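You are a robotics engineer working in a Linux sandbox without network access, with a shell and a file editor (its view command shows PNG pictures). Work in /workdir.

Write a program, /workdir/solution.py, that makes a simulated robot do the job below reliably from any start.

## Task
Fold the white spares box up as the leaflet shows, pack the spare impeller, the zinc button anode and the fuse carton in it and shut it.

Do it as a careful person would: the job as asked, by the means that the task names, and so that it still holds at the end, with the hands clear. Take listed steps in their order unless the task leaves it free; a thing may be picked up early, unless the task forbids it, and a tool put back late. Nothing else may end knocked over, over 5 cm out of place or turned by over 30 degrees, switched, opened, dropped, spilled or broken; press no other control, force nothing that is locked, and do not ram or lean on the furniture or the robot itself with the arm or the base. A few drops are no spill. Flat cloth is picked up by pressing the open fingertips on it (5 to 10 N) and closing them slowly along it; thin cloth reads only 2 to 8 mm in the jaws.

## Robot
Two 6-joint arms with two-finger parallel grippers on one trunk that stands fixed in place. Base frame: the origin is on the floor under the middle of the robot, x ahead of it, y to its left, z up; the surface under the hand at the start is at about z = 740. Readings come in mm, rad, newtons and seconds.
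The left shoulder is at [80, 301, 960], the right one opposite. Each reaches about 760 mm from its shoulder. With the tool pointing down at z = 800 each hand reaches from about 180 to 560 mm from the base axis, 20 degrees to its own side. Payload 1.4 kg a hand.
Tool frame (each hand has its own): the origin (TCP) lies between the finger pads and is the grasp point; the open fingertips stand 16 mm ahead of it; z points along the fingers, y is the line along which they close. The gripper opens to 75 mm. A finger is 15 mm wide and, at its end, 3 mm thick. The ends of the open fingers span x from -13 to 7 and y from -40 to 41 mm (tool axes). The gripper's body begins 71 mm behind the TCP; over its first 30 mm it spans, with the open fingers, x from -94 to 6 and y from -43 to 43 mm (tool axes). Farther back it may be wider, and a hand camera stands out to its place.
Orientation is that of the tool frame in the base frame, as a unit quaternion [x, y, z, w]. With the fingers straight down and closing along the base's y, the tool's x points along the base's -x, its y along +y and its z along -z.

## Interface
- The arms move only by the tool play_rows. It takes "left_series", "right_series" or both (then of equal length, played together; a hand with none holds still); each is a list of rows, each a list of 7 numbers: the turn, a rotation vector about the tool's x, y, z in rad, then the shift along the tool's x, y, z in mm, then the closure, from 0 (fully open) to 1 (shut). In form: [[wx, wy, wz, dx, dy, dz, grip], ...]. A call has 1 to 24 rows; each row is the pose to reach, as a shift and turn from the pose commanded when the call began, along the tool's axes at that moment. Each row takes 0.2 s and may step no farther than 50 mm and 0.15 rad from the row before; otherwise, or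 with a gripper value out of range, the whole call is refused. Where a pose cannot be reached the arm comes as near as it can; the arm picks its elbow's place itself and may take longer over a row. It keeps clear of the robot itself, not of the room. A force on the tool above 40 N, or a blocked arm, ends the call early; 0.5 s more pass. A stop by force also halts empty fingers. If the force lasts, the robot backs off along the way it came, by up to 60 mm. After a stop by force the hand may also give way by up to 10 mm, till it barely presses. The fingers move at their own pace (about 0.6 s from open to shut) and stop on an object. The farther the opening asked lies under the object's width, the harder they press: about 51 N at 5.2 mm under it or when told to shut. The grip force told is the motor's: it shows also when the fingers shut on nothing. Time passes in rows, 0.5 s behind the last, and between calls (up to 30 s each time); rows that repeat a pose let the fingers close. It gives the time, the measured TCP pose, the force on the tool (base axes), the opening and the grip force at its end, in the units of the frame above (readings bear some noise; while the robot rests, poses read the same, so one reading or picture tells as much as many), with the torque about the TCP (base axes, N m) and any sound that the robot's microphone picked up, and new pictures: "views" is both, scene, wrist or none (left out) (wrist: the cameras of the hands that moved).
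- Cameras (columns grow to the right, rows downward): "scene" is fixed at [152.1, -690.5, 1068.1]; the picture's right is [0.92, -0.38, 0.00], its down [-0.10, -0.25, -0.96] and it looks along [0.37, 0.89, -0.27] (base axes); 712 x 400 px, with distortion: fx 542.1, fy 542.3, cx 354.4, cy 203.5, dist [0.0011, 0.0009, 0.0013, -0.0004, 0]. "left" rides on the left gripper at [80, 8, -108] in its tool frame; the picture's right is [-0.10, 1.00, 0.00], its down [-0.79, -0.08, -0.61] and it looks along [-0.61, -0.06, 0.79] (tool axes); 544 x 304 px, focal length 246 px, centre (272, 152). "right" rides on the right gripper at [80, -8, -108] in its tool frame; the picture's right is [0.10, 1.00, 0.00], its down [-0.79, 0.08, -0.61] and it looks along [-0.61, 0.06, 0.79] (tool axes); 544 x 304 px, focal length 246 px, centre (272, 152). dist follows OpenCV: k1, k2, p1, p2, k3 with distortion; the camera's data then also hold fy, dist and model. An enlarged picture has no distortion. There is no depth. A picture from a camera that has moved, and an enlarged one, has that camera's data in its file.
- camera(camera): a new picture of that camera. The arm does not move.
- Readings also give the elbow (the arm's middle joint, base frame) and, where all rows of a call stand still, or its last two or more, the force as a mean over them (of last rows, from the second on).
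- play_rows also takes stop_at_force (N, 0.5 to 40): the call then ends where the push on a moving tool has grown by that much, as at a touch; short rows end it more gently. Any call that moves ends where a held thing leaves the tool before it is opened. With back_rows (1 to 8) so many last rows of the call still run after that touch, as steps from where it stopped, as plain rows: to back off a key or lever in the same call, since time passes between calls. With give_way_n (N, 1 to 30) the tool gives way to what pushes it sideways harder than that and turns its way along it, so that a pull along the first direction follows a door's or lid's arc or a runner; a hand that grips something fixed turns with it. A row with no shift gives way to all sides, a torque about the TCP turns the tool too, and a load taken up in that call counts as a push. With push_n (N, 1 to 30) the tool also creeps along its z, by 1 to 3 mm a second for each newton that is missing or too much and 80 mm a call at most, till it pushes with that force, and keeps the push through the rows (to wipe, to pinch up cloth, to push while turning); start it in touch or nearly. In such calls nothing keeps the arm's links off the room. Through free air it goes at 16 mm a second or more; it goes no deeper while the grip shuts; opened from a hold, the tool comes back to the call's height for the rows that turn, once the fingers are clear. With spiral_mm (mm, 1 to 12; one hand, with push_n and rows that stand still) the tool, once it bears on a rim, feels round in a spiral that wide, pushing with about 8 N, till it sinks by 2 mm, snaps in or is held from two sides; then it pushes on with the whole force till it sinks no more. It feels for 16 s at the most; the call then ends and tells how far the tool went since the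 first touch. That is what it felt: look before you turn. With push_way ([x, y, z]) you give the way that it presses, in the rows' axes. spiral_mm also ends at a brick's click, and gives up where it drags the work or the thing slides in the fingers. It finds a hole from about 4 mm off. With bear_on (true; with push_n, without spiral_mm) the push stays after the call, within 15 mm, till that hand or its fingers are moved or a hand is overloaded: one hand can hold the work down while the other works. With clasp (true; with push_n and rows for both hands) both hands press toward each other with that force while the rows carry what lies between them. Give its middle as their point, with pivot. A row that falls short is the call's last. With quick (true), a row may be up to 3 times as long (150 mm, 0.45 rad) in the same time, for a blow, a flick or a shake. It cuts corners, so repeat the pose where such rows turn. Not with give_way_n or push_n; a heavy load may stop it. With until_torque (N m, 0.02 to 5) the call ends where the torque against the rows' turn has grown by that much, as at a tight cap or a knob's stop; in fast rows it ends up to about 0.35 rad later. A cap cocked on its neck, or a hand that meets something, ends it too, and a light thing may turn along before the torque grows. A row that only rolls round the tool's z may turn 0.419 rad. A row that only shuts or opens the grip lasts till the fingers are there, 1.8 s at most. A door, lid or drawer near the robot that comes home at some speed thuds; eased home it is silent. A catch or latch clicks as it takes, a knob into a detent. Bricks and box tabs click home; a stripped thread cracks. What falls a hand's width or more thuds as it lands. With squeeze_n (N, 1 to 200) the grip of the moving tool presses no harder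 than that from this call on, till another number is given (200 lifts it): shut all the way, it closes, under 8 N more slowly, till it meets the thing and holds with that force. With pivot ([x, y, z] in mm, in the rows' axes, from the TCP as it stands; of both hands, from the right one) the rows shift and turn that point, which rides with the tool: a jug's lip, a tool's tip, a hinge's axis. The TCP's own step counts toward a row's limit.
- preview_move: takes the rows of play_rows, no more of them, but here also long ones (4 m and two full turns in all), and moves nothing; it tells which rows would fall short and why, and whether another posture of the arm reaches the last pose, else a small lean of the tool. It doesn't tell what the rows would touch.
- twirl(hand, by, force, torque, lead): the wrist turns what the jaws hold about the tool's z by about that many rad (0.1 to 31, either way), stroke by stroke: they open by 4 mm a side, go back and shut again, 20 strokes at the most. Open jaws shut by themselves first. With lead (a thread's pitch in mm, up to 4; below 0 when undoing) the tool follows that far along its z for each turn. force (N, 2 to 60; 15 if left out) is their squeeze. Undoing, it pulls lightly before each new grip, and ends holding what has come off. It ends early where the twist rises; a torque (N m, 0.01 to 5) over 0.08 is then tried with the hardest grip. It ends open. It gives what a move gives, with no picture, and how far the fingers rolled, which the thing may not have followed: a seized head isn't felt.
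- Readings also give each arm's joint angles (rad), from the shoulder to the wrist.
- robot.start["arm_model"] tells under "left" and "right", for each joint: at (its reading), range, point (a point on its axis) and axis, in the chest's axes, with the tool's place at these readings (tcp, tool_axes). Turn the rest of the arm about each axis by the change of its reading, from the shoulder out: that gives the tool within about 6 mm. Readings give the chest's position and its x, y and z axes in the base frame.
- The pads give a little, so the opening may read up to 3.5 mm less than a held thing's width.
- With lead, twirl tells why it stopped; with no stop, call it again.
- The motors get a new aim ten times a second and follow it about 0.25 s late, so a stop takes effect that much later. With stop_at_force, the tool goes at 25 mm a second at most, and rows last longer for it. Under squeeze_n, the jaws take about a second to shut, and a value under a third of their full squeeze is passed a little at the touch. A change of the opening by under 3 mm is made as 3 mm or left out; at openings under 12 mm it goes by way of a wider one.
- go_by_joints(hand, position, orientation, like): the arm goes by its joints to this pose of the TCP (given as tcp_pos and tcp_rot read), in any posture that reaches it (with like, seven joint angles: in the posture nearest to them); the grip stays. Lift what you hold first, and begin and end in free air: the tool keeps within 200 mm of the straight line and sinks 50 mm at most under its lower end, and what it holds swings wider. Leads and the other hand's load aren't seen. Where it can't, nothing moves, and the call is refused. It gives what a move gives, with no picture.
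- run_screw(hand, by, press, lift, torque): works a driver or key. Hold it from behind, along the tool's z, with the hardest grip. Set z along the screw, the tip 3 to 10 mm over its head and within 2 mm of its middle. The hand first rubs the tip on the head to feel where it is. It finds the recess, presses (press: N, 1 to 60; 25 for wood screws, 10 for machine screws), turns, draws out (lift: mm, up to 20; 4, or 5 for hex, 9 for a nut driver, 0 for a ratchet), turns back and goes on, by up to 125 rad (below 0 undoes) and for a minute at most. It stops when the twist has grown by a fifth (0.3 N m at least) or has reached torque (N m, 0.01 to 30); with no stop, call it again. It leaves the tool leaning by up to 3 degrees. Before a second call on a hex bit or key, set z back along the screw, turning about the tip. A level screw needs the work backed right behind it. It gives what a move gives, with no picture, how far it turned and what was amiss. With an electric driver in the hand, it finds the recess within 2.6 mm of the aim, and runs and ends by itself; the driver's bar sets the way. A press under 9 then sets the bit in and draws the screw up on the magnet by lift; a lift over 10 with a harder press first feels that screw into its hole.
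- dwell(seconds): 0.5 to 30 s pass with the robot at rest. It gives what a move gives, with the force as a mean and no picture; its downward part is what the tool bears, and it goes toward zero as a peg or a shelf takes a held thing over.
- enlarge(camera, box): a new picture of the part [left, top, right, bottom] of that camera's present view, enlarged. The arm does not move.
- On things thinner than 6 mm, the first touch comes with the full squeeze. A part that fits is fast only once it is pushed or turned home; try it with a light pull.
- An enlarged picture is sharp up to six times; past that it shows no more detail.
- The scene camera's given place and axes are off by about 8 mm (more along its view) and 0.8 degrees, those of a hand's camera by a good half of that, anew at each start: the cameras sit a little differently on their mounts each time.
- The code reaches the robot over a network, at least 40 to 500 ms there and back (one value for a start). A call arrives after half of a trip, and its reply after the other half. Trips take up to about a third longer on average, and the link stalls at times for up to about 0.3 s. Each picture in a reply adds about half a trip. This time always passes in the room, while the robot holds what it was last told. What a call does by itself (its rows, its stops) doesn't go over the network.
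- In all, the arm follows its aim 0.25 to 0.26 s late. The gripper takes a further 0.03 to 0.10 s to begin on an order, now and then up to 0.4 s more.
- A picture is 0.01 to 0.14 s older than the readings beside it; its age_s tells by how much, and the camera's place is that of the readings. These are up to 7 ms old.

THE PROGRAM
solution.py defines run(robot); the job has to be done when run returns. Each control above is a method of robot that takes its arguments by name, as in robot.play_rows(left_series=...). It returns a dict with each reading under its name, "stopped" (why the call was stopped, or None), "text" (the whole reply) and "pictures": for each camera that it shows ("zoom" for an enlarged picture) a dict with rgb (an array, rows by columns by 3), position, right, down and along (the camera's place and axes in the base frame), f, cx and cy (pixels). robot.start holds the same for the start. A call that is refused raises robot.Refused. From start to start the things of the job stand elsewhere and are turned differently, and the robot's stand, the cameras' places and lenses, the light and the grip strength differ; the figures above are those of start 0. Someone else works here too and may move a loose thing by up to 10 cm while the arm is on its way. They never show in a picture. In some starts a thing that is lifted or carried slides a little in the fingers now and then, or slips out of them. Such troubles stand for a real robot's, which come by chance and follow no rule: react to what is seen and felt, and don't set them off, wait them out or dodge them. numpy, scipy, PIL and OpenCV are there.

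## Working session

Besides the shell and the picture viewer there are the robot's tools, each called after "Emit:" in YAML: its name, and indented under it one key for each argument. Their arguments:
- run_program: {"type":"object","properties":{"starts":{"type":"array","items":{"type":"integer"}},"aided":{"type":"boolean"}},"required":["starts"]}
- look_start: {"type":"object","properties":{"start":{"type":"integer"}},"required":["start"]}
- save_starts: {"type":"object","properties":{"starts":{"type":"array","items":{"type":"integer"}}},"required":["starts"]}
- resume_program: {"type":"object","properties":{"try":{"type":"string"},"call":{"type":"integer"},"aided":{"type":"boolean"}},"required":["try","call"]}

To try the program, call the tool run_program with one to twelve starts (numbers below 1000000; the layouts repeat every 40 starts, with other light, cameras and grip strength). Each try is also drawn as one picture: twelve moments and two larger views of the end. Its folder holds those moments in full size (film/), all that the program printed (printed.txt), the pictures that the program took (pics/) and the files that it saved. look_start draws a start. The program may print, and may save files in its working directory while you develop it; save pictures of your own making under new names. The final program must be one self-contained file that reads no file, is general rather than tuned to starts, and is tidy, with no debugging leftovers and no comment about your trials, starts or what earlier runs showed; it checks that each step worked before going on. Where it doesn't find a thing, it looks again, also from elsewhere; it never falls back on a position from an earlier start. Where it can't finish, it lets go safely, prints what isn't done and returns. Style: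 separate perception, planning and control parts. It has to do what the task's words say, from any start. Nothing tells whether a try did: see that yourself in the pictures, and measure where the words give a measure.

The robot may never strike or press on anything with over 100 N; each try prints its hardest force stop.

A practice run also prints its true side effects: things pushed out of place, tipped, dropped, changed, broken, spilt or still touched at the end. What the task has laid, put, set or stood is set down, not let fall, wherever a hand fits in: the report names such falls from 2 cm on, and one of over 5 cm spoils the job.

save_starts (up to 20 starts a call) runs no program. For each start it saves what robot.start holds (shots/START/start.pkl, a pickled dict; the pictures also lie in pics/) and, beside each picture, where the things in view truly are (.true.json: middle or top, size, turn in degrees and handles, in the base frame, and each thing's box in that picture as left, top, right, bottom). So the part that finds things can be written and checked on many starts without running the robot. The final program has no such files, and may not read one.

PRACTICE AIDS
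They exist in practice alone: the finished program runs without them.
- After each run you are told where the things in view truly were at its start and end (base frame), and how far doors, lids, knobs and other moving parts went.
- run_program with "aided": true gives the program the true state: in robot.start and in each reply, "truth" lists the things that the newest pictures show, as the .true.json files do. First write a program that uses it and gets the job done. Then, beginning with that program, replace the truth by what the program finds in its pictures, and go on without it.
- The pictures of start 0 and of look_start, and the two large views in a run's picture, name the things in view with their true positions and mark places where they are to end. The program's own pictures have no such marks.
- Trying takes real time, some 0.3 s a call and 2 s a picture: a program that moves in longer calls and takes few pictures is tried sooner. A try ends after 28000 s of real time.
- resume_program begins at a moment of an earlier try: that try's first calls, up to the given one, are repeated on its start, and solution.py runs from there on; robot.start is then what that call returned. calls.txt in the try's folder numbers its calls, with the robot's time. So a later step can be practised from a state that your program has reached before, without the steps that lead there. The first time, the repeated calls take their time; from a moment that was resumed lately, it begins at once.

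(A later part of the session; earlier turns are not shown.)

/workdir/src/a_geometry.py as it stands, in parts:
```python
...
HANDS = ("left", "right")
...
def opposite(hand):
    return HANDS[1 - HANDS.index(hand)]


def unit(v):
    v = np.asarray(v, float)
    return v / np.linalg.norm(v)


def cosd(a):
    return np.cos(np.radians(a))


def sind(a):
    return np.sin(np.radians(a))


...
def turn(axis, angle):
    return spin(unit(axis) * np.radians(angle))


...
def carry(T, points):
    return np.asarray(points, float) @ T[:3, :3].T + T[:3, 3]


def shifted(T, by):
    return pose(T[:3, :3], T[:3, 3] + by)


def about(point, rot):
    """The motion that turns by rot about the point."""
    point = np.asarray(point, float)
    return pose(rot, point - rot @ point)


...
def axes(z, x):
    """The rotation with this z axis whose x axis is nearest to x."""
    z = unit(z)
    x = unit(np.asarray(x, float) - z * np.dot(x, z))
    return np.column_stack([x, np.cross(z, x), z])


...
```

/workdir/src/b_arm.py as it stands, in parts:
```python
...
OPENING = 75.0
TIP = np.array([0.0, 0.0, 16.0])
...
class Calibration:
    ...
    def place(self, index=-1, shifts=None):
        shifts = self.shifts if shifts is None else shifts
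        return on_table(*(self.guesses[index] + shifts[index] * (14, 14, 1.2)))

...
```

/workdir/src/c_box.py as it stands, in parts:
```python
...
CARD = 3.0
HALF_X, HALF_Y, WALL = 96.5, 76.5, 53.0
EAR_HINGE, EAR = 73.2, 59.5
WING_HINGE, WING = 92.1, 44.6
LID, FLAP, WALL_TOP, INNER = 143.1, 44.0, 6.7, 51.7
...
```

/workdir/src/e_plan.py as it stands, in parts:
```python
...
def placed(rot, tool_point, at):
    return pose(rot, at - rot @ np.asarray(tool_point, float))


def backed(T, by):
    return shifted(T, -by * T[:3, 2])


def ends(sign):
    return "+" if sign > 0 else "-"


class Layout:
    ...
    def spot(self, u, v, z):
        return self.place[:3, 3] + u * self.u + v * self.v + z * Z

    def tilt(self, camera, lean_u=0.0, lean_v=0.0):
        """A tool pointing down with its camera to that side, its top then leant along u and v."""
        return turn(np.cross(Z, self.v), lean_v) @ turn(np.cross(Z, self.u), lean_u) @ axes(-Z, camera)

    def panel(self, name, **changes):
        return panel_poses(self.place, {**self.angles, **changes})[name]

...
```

View /tmp/m.png

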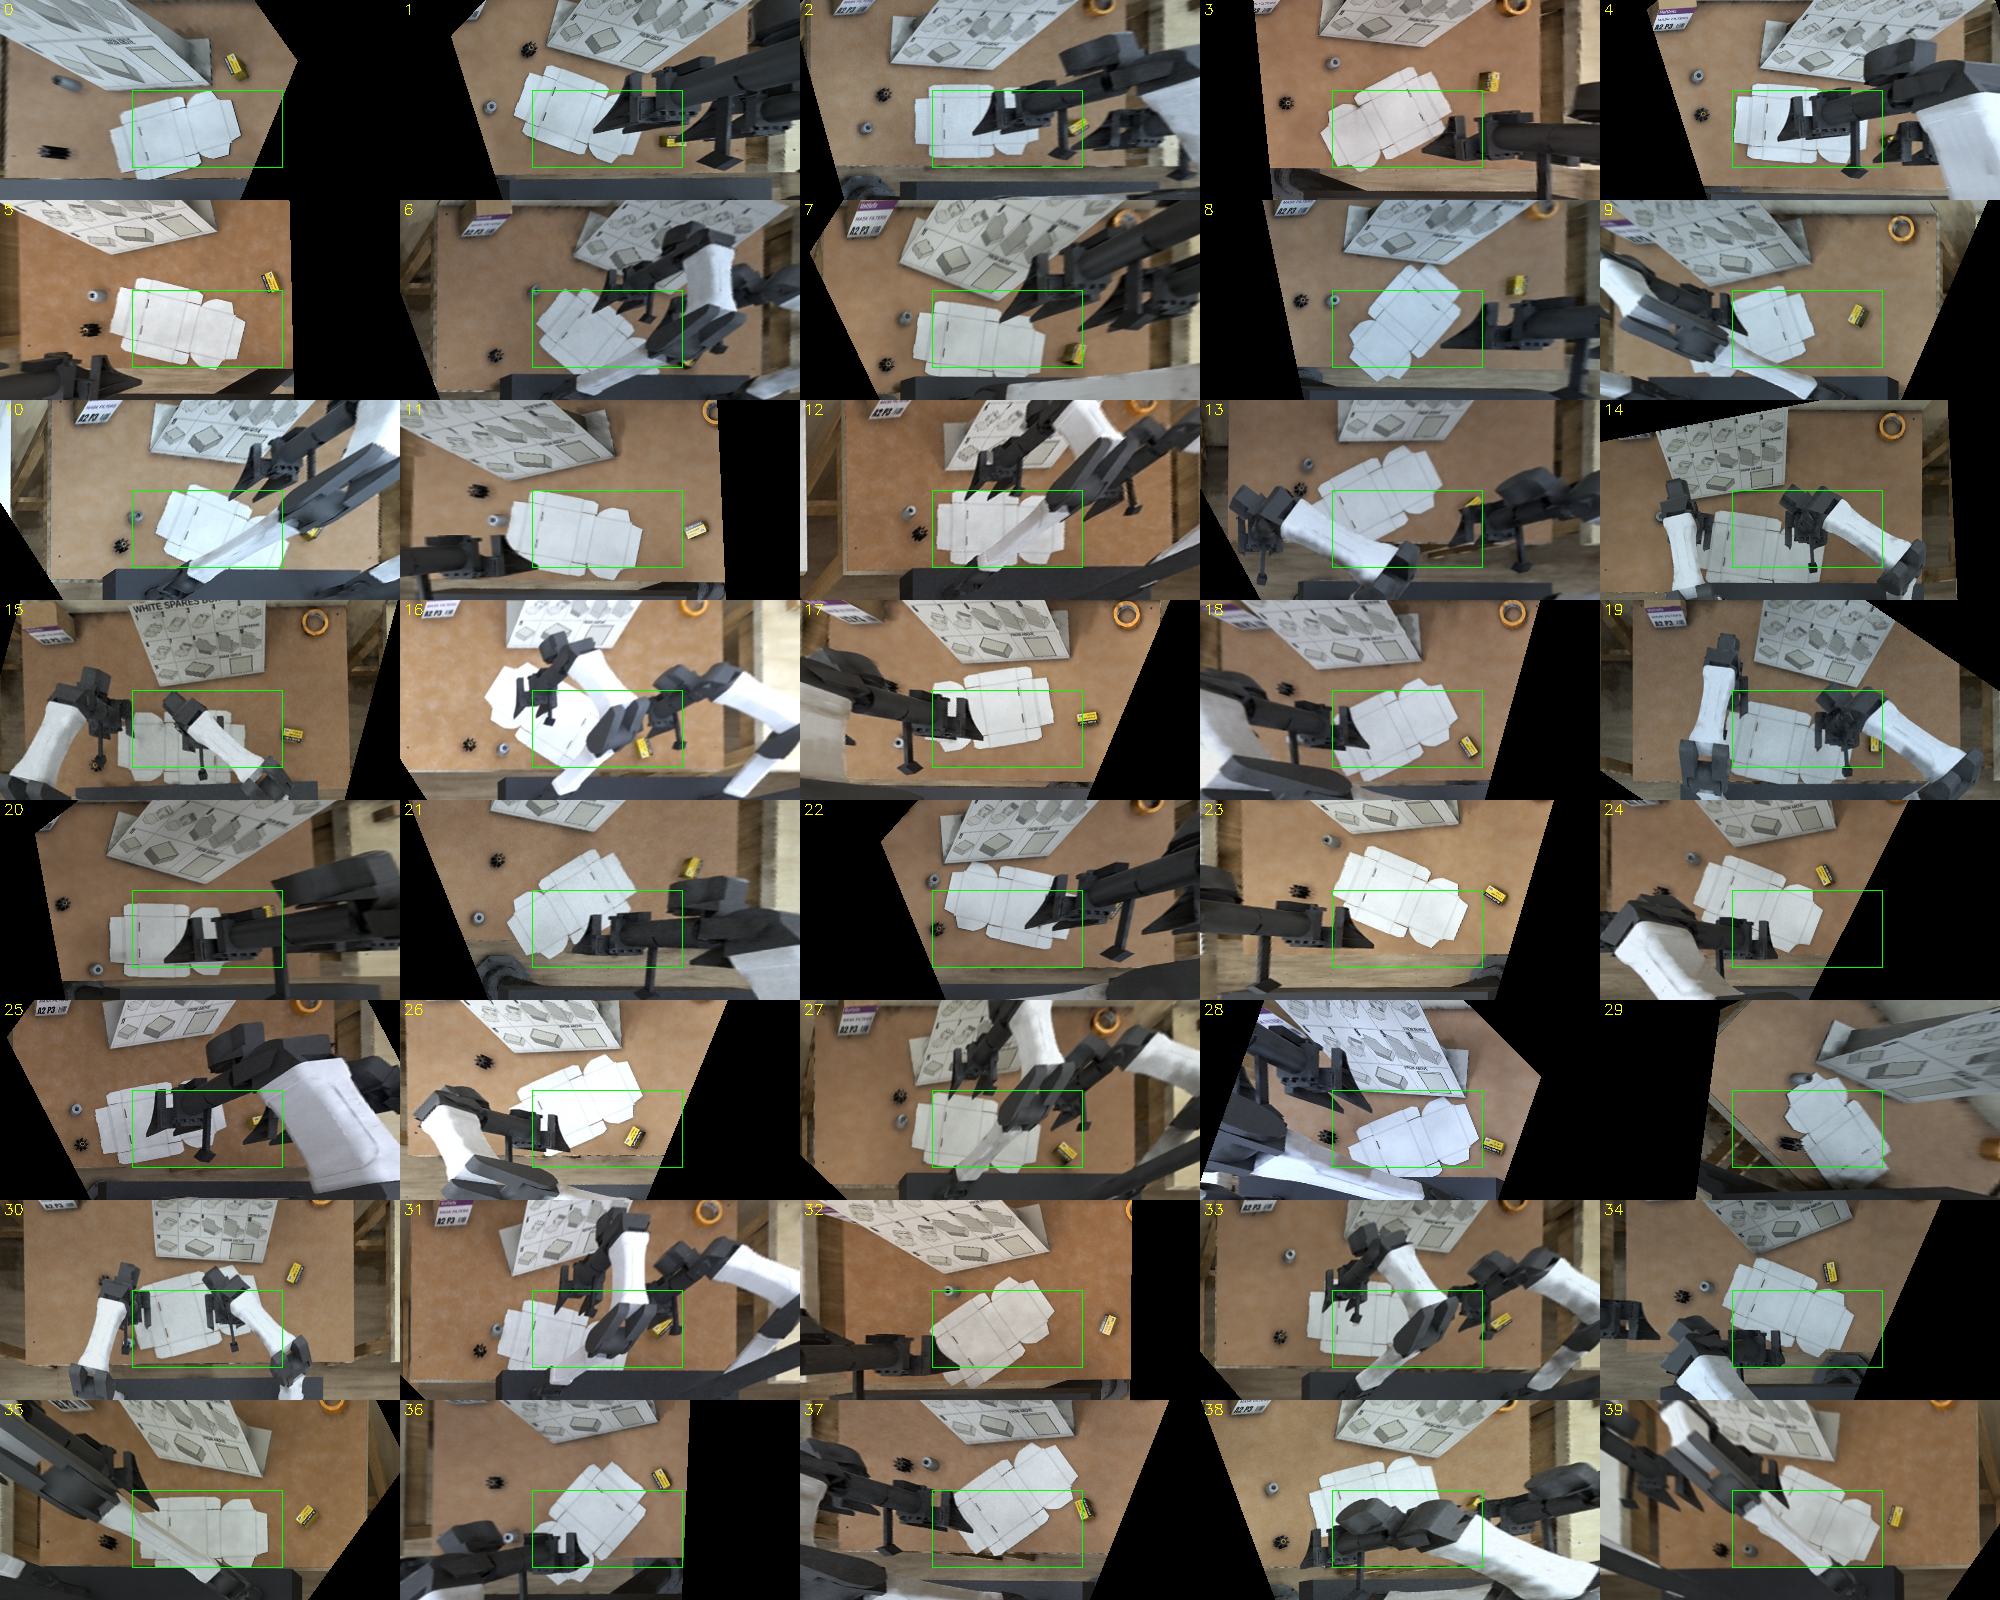

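```bash
cd /workdir && mkdir -p old && cp -r src old/src_before_job && cp dev/common.py old/
cat > src/e_scripts.py <<'E'


# ----- The strokes of each step ----------------------------------------------

SHUT, OPEN = 1.0, 0.0
NO_PUSH = np.zeros(3)
KEEP = 0.6  # the part of its deepest fold that a crease keeps once it has been held
HOLD_TIME = 14.0
ONE_PLY, DOUBLE_WALL = (1.0, 6.0), (5.5, 15.0)  # what the jaws read on them


def closure(width):
    return float(np.clip(1 - width / OPENING, 0, 1))


class Aim:
    """What a hand is to do: its true pose, the force its tip exerts, and its closure."""

    def __init__(self, T, push=NO_PUSH, grip=None):
        self.T, self.push, self.grip = T, np.asarray(push, float), grip


def as_aim(aim):
    return aim if isinstance(aim, Aim) else Aim(aim)


# ways: {hand: aims}; step: mm a row; free: a way through free air; reads: what the jaws must read afterwards.
Stroke = collections.namedtuple("Stroke", "ways step free squeeze reads hold", defaults=(30.0, False, None, None, 0.0))


class Script:
    """The strokes of one step for a hand, and the angles at which they should leave the creases."""

    def __init__(self, hand, result=()):
        self.hand, self.result, self.strokes = hand, dict(result), []

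    def reach(self, T, grip, by=25.0):
        self.strokes.append(Stroke({self.hand: [Aim(backed(T, by), grip=grip)]}, free=True))
        if by:
            self.move([T], 15)

    def move(self, aims, step=30.0, helper=None, **options):
        ways = {hand: list(map(as_aim, way)) for hand, way in ((self.hand, aims), (opposite(self.hand), helper)) if way}
        self.strokes.append(Stroke(ways, step, **options))

    def pinch(self, T, squeeze, before=()):
        self.move([*before, Aim(T, grip=closure(13)), T, Aim(T, grip=SHUT), T, T, T], 12, squeeze=squeeze, reads=ONE_PLY)

    def poses(self):
        """Every (hand, pose, opening) that the script names."""
        grips = dict.fromkeys(HANDS, SHUT)
        for stroke in self.strokes:
            for hand, aims in stroke.ways.items():
                for aim in aims:
                    grips[hand] = grips[hand] if aim.grip is None else aim.grip
                    yield hand, aim.T, OPENING * (1 - grips[hand])


def hold_floor(box, hand, v, lean, force):
    """Shut fingertips press the card down, so far from the middle toward the hand's own end."""
    own = 1 if hand == box.front_hand else -1
    T = placed(box.tilt(own * box.v, 0, lean * own), (6, 0, 16), box.spot(0, own * v, CARD))
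    script = Script(hand)
    script.reach(shifted(T, 8 * Z), SHUT)
    script.move([T, Aim(T, -force * Z)], 5)
    return script


def raise_side(box, sign, force=4.0):
    """Lift the flat front ear by the friction of a pad on its edge, take hold of it and swing the side up."""
    side, ear = "side" + ends(sign), "front ear" + ends(sign)
    out, v, width, top = sign * box.place[:3, 0], box.v, 40.0, 125.0
    inward = -20 if sign == box.far else 20
    first = box.tilt(-box.u, inward, 8)
    pad = (6 * np.sign(-first[2, 0]), width / 2 * np.sign(first[:, 1] @ v), 16)

    def at_edge(r, angle, lean):
        hinge = carry(box.place, (sign * 124, -EAR_HINGE, 0))
        return placed(box.tilt(-box.u, inward, lean), pad, hinge + r * (cosd(angle) * v + sind(angle) * Z))

    def held(angle, bend, torque=0.0):
        prefer = unit(-Z + np.tan(np.radians(np.interp(angle, [0, 90], [20, 12]))) * out - 0.3 * v)
        normal = box.panel(ear, **{side: angle, ear: max(bend, -13)})[:3, 2]
        z = unit(prefer - normal * (prefer @ normal))
        point = carry(box.panel(ear, **{side: angle, ear: bend}), (sign * 128, -119, CARD / 2))
        arm = point - carry(box.place, (sign * HALF_X, 0, CARD / 2))
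        arm -= v * (arm @ v)
        return Aim(placed(axes(z, box.far * np.cross(normal, z)), (0, 0, 6), point), torque * np.cross(sign * v, arm) / (arm @ arm))

    script, start = Script(box.front_hand, {side: 62.0, ear: 5.0}), at_edge(EAR + 9, 0, 8)
    script.reach(shifted(start, 10 * Z), closure(width))
    script.move([shifted(start, 3 * Z), Aim(start, -2 * Z), Aim(at_edge(EAR, 0, 8), -2 * Z - v),
                 Aim(at_edge(EAR - 2, 0, 8), -2 * Z - force * v)], 5)
    script.move([Aim(at_edge(EAR - 3, k, 8 - k / 2), -force * (cosd(k) * v + sind(k) * Z)
                     + min(0.05 * k, 1) * (cosd(k) * Z - sind(k) * v)) for k in range(4, 33, 4)], 4)
    script.move([at_edge(EAR, 32, -8), at_edge(EAR + 14, 28, 0), at_edge(EAR + 14, 10, 25)], 8)
    script.move([shifted(at_edge(r, 0, 30), 1.5 * Z) for r in (EAR + 12, EAR - 5)]
                + [at_edge(r, k, 30) for r, k in ((52, 5), (50, 15), (47, 28), (43, 45), (40, 60))], 5)
    script.pinch(held(0, 60).T, 20)
    script.move([held(k, 60, min(260, 13 * k)) for k in range(10, 81, 10)], 8, reads=ONE_PLY)
    script.move([held(85, k, 130) for k in (45, 30, 15, 0, -5)], 8)
    script.move([held(k, np.interp(k, [110, 155], [-3, -25]), 180) for k in np.linspace(95, top, 4)], 8, reads=ONE_PLY, hold=6)
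    T = held(72, 0).T
    script.move([held(k, 0) for k in (110, 95, 82)] + [T, Aim(T, grip=closure(26)), T, backed(T, 45)], 12)
    return script


def press_side(box, sign, top=153.0):
    """Bend a raised side far inward with a fingertip, so that it stays upright when let go."""
    side, out, rot = "side" + ends(sign), sign * box.place[:3, 0], box.tilt(box.v, 0, 25)

    def pressing(angle, torque=0.0, radius=42.0):
        beyond = (WALL if angle < 90 else radius) * cosd(angle) + 4.5 * sind(angle)
        point = box.spot(0, 40, CARD / 2 + radius * sind(angle) - CARD / 2 * cosd(angle)) + (HALF_X + beyond) * out
        inward = cosd(max(angle, 90)) * Z - sind(max(angle, 90)) * out
        return Aim(placed(rot, (6, 0, 16), point), torque / radius * unit(inward - 0.2 * Z * (angle > 115)))

    script, begin = Script(box.front_hand, {side: 88.0, "front ear" + ends(sign): -12.0, "back ear" + ends(sign): -12.0}), box.angles[side]
    script.reach(shifted(pressing(begin).T, 20 * out), SHUT)
    script.move([pressing(k, np.interp(k, [begin, 130, 136, 148], [0, 190, 220, 380])) for k in np.linspace(begin, top, 11)], 8, hold=HOLD_TIME)
    script.move([pressing(k) for k in np.linspace(top - 8, 85, 5)] + [shifted(pressing(85).T, 10 * out + k * Z) for k in (0, 30)], 10)
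    return script


def fold_ear(box, end, sign, width=34.0, top=146.0):
    """Take an ear of a standing side from above and roll it in."""
    side, ear, along = "side" + ends(sign), f"{end} ear{ends(sign)}", -1 if end == "front" else 1

    def held(angle):
        P = box.panel(ear, **{side: 89, ear: max(angle, 0 if sign == box.far else 25)})
        point = carry(box.panel(ear, **{side: 89, ear: angle}), (sign * 140, along * (EAR_HINGE + 43), CARD / 2))
        return placed(axes(-sign * P[:3, 0], P[:3, 1] * along * sign * box.far), (0, 0, 6), point)

    script, begin, rest = Script(box.front_hand if end == "front" else box.lid_hand, {ear: KEEP * top}), box.angles[ear], KEEP * top
    script.reach(backed(held(begin), 35), closure(width))
    script.pinch(held(max(begin, 30)), 25, [held(begin)])
    script.move([held(k) for k in np.linspace(max(begin, 30), top, 12)[1:]], 10, reads=ONE_PLY, hold=HOLD_TIME)
    T = held(rest)
    script.move([held(k) for k in np.linspace(top, rest, 6)[1:]] + [Aim(T, grip=closure(20)), T, backed(T, 40)], 10)
    return script


def on_arc(box, end, radius, angle, lean, width=40.0, outer=True):
    """The pose with the outer or inner fingertip on an arc about the front (1) or back (-1) wall's crease."""
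    rot = box.tilt(-box.u, 0, lean * end)
    tip = (0, (width / 2 if outer else -width / 2 - 3) * np.sign(rot[:, 1] @ box.v) * end, 16)
    return placed(rot, tip, box.spot(0, end * (HALF_Y + radius * cosd(angle)), radius * sind(angle)))


def raise_front(box, force=7.0):
    """Lift the flat front end by the friction of a pad on its edge, and crease the front wall."""
    length, v = WALL + WALL_TOP + INNER, box.v

    def lifted(k):
        T = on_arc(box, 1, length - np.interp(k, [0, 24, 40], [3, 5, 6]), k, np.interp(k, [0, 12, 24, 40], [8, 3, 3, 12]))
        return Aim(T, min(force, 270 / (length * sind(k))) * (0.15 * Z - v))

    script, start = Script(box.front_hand, {"front": 38.0}), on_arc(box, 1, length + 9, 0, 8)
    script.reach(shifted(start, 10 * Z), closure(40))
    script.move([shifted(start, 3 * Z), Aim(start, -2 * Z), Aim(on_arc(box, 1, length, 0, 8), -2 * Z - v),
                 Aim(on_arc(box, 1, length - 2, 0, 8), -2 * Z - force * v)], 5)
    script.move([lifted(k) for k in np.arange(3, 40, 3)], 5)
    script.move([Aim(on_arc(box, 1, *k), -2 * v) for k in ((100, 45, 18), (95, 55, 20), (92, 65, 20), (92, 75, 20), (92, 86, 20))], 6)
    script.move([on_arc(box, 1, 95, k, 20) for k in (75, 60, 45)] + [shifted(on_arc(box, 1, 95, 42, 20), 50 * Z)], 10)
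    return script


def astride(box, inner, outer, z, lean=0.0, down=0.0, inward=0.0):
    """The fingers astride the front wall, with their pads at these places along v."""
    rot = box.tilt(-box.u, 0, lean)
    tip = (0, (inner - outer) / 2 * np.sign(rot[:, 1] @ box.v), 16)
    return Aim(placed(rot, tip, box.spot(0, inner, z)), -down * Z - inward * box.v, closure(outer - inner))


def roll_over(box):
    """One finger stands the front wall up and rolls the wall top and the inner wall over, into the box."""
    script = Script(box.front_hand, {"front": 89.0, "top": 96.0, "inner": 62.0})
    begin = box.angles["front"]
    rise = [on_arc(box, 1, r, k, 25, 60, False) for r, k in ((150, begin + 4), (130, begin - 11), (100, begin - 5), (100, 55), (102, 75))]
    script.reach(rise[0], closure(60))
    script.move(rise[1:] + [astride(box, 72, 132, 102, 25, 0, 2)], 10, squeeze=40)
    for part in (((55, 115, 97, 20, 2, 2.5), (42, 102, 86, 15, 4, 2), (34, 94, 73, 10, 5.5, 1), (31, 88, 63, 5, 6)),
                 ((31, 86, 55, 5, 7), (31, 84, 48, 5, 8), (33, 82, 40, 5, 8), (37, 80, 32, 5, 6)),
                 ((40, 79, 22, 3, 4), (42, 79, 10, 0, 1), (50, 79, 10))):
        script.move([astride(box, *k) for k in part for _ in range(2)], 5)
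    return script


def squeeze_wall(box, hard):
    """Squeeze the double wall so that the inner wall's tabs come over their slots."""
    script, T = Script(box.front_hand, {"front": 90.0, "top": 80.0, "inner": 99.0}), astride(box, 66, 78, 9).T
    if hard:
        script.move([Aim(T, grip=SHUT)] * 6, squeeze=200, reads=DOUBLE_WALL, hold=8)
    else:
        script.move([Aim(T, -1.5 * Z, closure(9))] * 4, hold=4)
    script.move([Aim(T, grip=closure(18))] * 4)
    return script


def push_inner_wall(box):
    """One finger pushes the inner wall's foot outward and down."""
    script = Script(box.front_hand, {"front": 90.0, "top": 80.0, "inner": 99.0})
    script.move([astride(box, 60, 92, 12)] + [astride(box, 68, 100, 12, inward=-f) for f in (5, 11, 16, 16, 16)], 5)
    script.move([astride(box, 68, 100, 6, inward=-15)] * 3 + [astride(box, 68, 100, 6), astride(box, 62, 82, 9)], 5)
    return script


def press_wall_top(box):
    script = Script(box.front_hand, {"front": 90.0, "top": 90.0, "inner": 89.0})
    T = placed(box.tilt(box.v), TIP, box.spot(0, 70, 57))
    script.reach(shifted(T, 10 * Z), SHUT)
    script.move([Aim(T, -f * Z) for f in (3, 8, 14, 20, 26) for _ in range(2)], 5, hold=3)
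    script.move([T, shifted(T, 40 * Z)], 10)
    return script


def front_grip(box, tipped=0.0):
    """The pose that has the front wall between the pads, with the tray tipped forward by so much."""
    T = placed(box.tilt(-box.u), TIP, box.spot(0, 73.2, 22))
    return about(box.spot(0, 78, 0), turn(np.cross(Z, box.v), tipped)) @ T


def hold_front(box):
    script, T = Script(box.front_hand), front_grip(box)
    script.reach(T, closure(32), 55)
    script.move([Aim(T, grip=SHUT), T, T, T, Aim(T, -8 * Z)], squeeze=200, reads=DOUBLE_WALL)
    return script


def raise_lid(box):
    """Tip the tray so that a finger gets under the lid's end, take hold of it and crease the back wall."""
    def held(back, lid):
        P = box.panel("lid", back=back, lid=lid)
        return placed(axes(-P[:3, 1], -box.u), TIP, carry(P, (0, HALF_Y + WALL + LID - 18, CARD / 2)))

    def under(radius, angle):
        return on_arc(box, -1, radius, angle, 45, 70)

    script = Script(box.lid_hand, {"back": 39.0, "lid": 5.0})
    script.reach(under(285, 3), closure(70))
    script.move([], 5, [Aim(front_grip(box, k), -4 * Z) for k in (3, 6)])
    script.move([under(260, 2.5), under(222, 3)], 10)
    script.move([], 5, [Aim(front_grip(box, k), -8 * Z) for k in (3, -1)])
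    script.move([under(*k) for k in ((220, 10), (216, 20), (210, 30), (205, 38), (178, 39))], 12)
    script.pinch(held(33, 12), 200)
    script.move([held(k, np.interp(k, [33, 60], [12, 0])) for k in np.linspace(40, 94, 9)], 12, reads=ONE_PLY, hold=HOLD_TIME)
    T = held(41, 20)
    script.move([held(*k) for k in ((80, 8), (70, 22), (58, 38), (50, 52), (48, 52), (44, 35))]
                + [T, Aim(T, grip=closure(30)), T, backed(T, 85)], 20)
    return script


def fold_wing(box, sign, top=152.0):
    wing, rest = "wing" + ends(sign), 0.59 * top
    slant, least = (5, 0) if sign == box.far else (15, 22)

    def held(angle):
        P = box.panel(wing, **{wing: max(angle, least)})
        rot = axes(-cosd(slant) * P[:3, 1] - sind(slant) * sign * P[:3, 0], -sign * P[:3, 0])
        return placed(rot, (0, 0, 6), carry(box.panel(wing, **{wing: angle}), (sign * (WING_HINGE + 36), 241, CARD / 2)))

    script, begin = Script(box.lid_hand, {wing: rest}), box.angles[wing]
    script.reach(backed(held(begin), 25), closure(34), 15)
    script.pinch(held(max(begin, least)), 200, [held(begin)])
    script.move([held(k) for k in np.linspace(max(begin, least), top, 13)[1:]], 10, reads=ONE_PLY, hold=HOLD_TIME)
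    T = held(rest)
    script.move([held(k) for k in np.linspace(top, rest, 6)[1:]] + [Aim(T, grip=closure(22)), T, backed(T, 45)], 10)
    return script


def fold_flap(box, top=125.0, slant=22.0):
    """Roll the flap over; the lid is lowered meanwhile to keep the wrist within its range."""
    back, lid, begin, rest = box.angles["back"], box.angles["lid"], box.angles["flap"], 0.59 * top

    def held(angle, rise=None):
        rise = np.interp(angle, [0, 40, 80, 100, 115, 130], [1, 0.96, 0.8, 0.64, 0.5, 0.4]) if rise is None else rise
        P = box.panel("flap", back=back * rise, lid=lid * rise, flap=angle)
        rot = axes(-cosd(slant) * P[:3, 1] + sind(slant) * box.u, -box.u)
        return placed(rot, (0, 0, 6), carry(P, (0, HALF_Y + WALL + LID + 26, CARD / 2)))

    script, T = Script(box.lid_hand, {"flap": rest, "back": 24.0, "lid": 15.0}), held(begin, 1)
    script.reach(backed(T, 25), closure(34), 15)
    script.pinch(T, 200, [T])
    script.move([held(k) for k in np.linspace(begin, top, 13)[1:]], 10, reads=ONE_PLY, hold=HOLD_TIME)
    T = held(rest, 0.9)
    script.move([held(k) for k in np.linspace(top, rest, 6)[1:-1]] + [T, Aim(T, grip=closure(26)), T, backed(T, 45)], 10)
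    return script


def on_lid(box, back, lid, s, lean, force=0.0, off=0.0, ahead=0.0):
    """One open finger on the outside of the lid, so far from its crease."""
    P, rot = box.panel("lid", back=back, lid=lid), box.tilt(-box.u, 0, -lean)
    tip = (0, (OPENING / 2 + 1.5) * np.sign(rot[:, 1] @ box.v), 16)
    return Aim(placed(rot, tip, carry(P, (0, HALF_Y + WALL + s, -1 - off))), force * P[:3, 2] + ahead * box.v, OPEN)


def on_flap(box, lid, flap, r, force=0.0, off=0.0):
    """Shut fingertips on the outside of the flap, so far from its crease."""
    P = box.panel("flap", back=90, lid=lid, flap=flap)
    return Aim(placed(box.tilt(box.v, 0, 38), (-6, 0, 16), carry(P, (0, HALF_Y + WALL + LID + r, -off))), force * P[:3, 2], SHUT)


def stand_lid_up(box):
    back, lid = box.angles["back"], box.angles["lid"]
    script = Script(box.lid_hand, {"back": 90.0, "lid": lid + 4})
    script.reach(on_lid(box, back, lid, 126, 48, off=14).T, OPEN)
    script.move([on_lid(box, back + s * (90 - back), lid + 4 * s, 125, 48, 1.5) for s in np.linspace(0.1, 1, 5)], 10)
    return script


def tuck_flap(box):
    """The lid hand brings the lid over while the other hand bends the flap in behind the inner wall."""
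    script, flap = Script(box.front_hand, {"back": 89.0, "lid": 86.0, "flap": 92.0}), box.angles["flap"]
    script.reach(shifted(on_flap(box, 68, 74, 28).T, 35 * box.v + 15 * Z), SHUT, 0)
    script.move([], 6, [on_lid(box, 90, lid, s, lean, 255 / s) for lid, s, lean in ((35, 100, 45), (50, 78, 40), (60, 64, 36), (68, 58, 35))
                        if lid > box.angles["lid"]])
    script.move([on_flap(box, 66, flap, 33, off=8)], 8, [on_lid(box, 90, 68, 62, 31, 5.5, ahead=1)])
    for lid, flap, r, force, down in ((67, 90, 33, 2.5, 5), (67, 104, 33, 3.5, 5), (72, 103, 30, 4, 6), (77, 101, 24, 4.5, 7), (81, 98, 16, 4, 6)):
        script.move([on_flap(box, lid, flap, r, force)] * 2, 4, [on_lid(box, 90, lid, 62, 31, down, ahead=2)])
    T = on_flap(box, 81, 98, 16).T
    script.move([shifted(T, 8 * box.v + 6 * Z), shifted(T, 25 * box.v + 30 * Z)], 6)
    return script


def lid_press(box):
    """The pose with shut fingertips on the front part of the shut lid."""
    return placed(box.tilt(box.v, 0, 25), (6, 0, 16), box.spot(0, 50, WALL + CARD))
E
```

```text
(no output)
```

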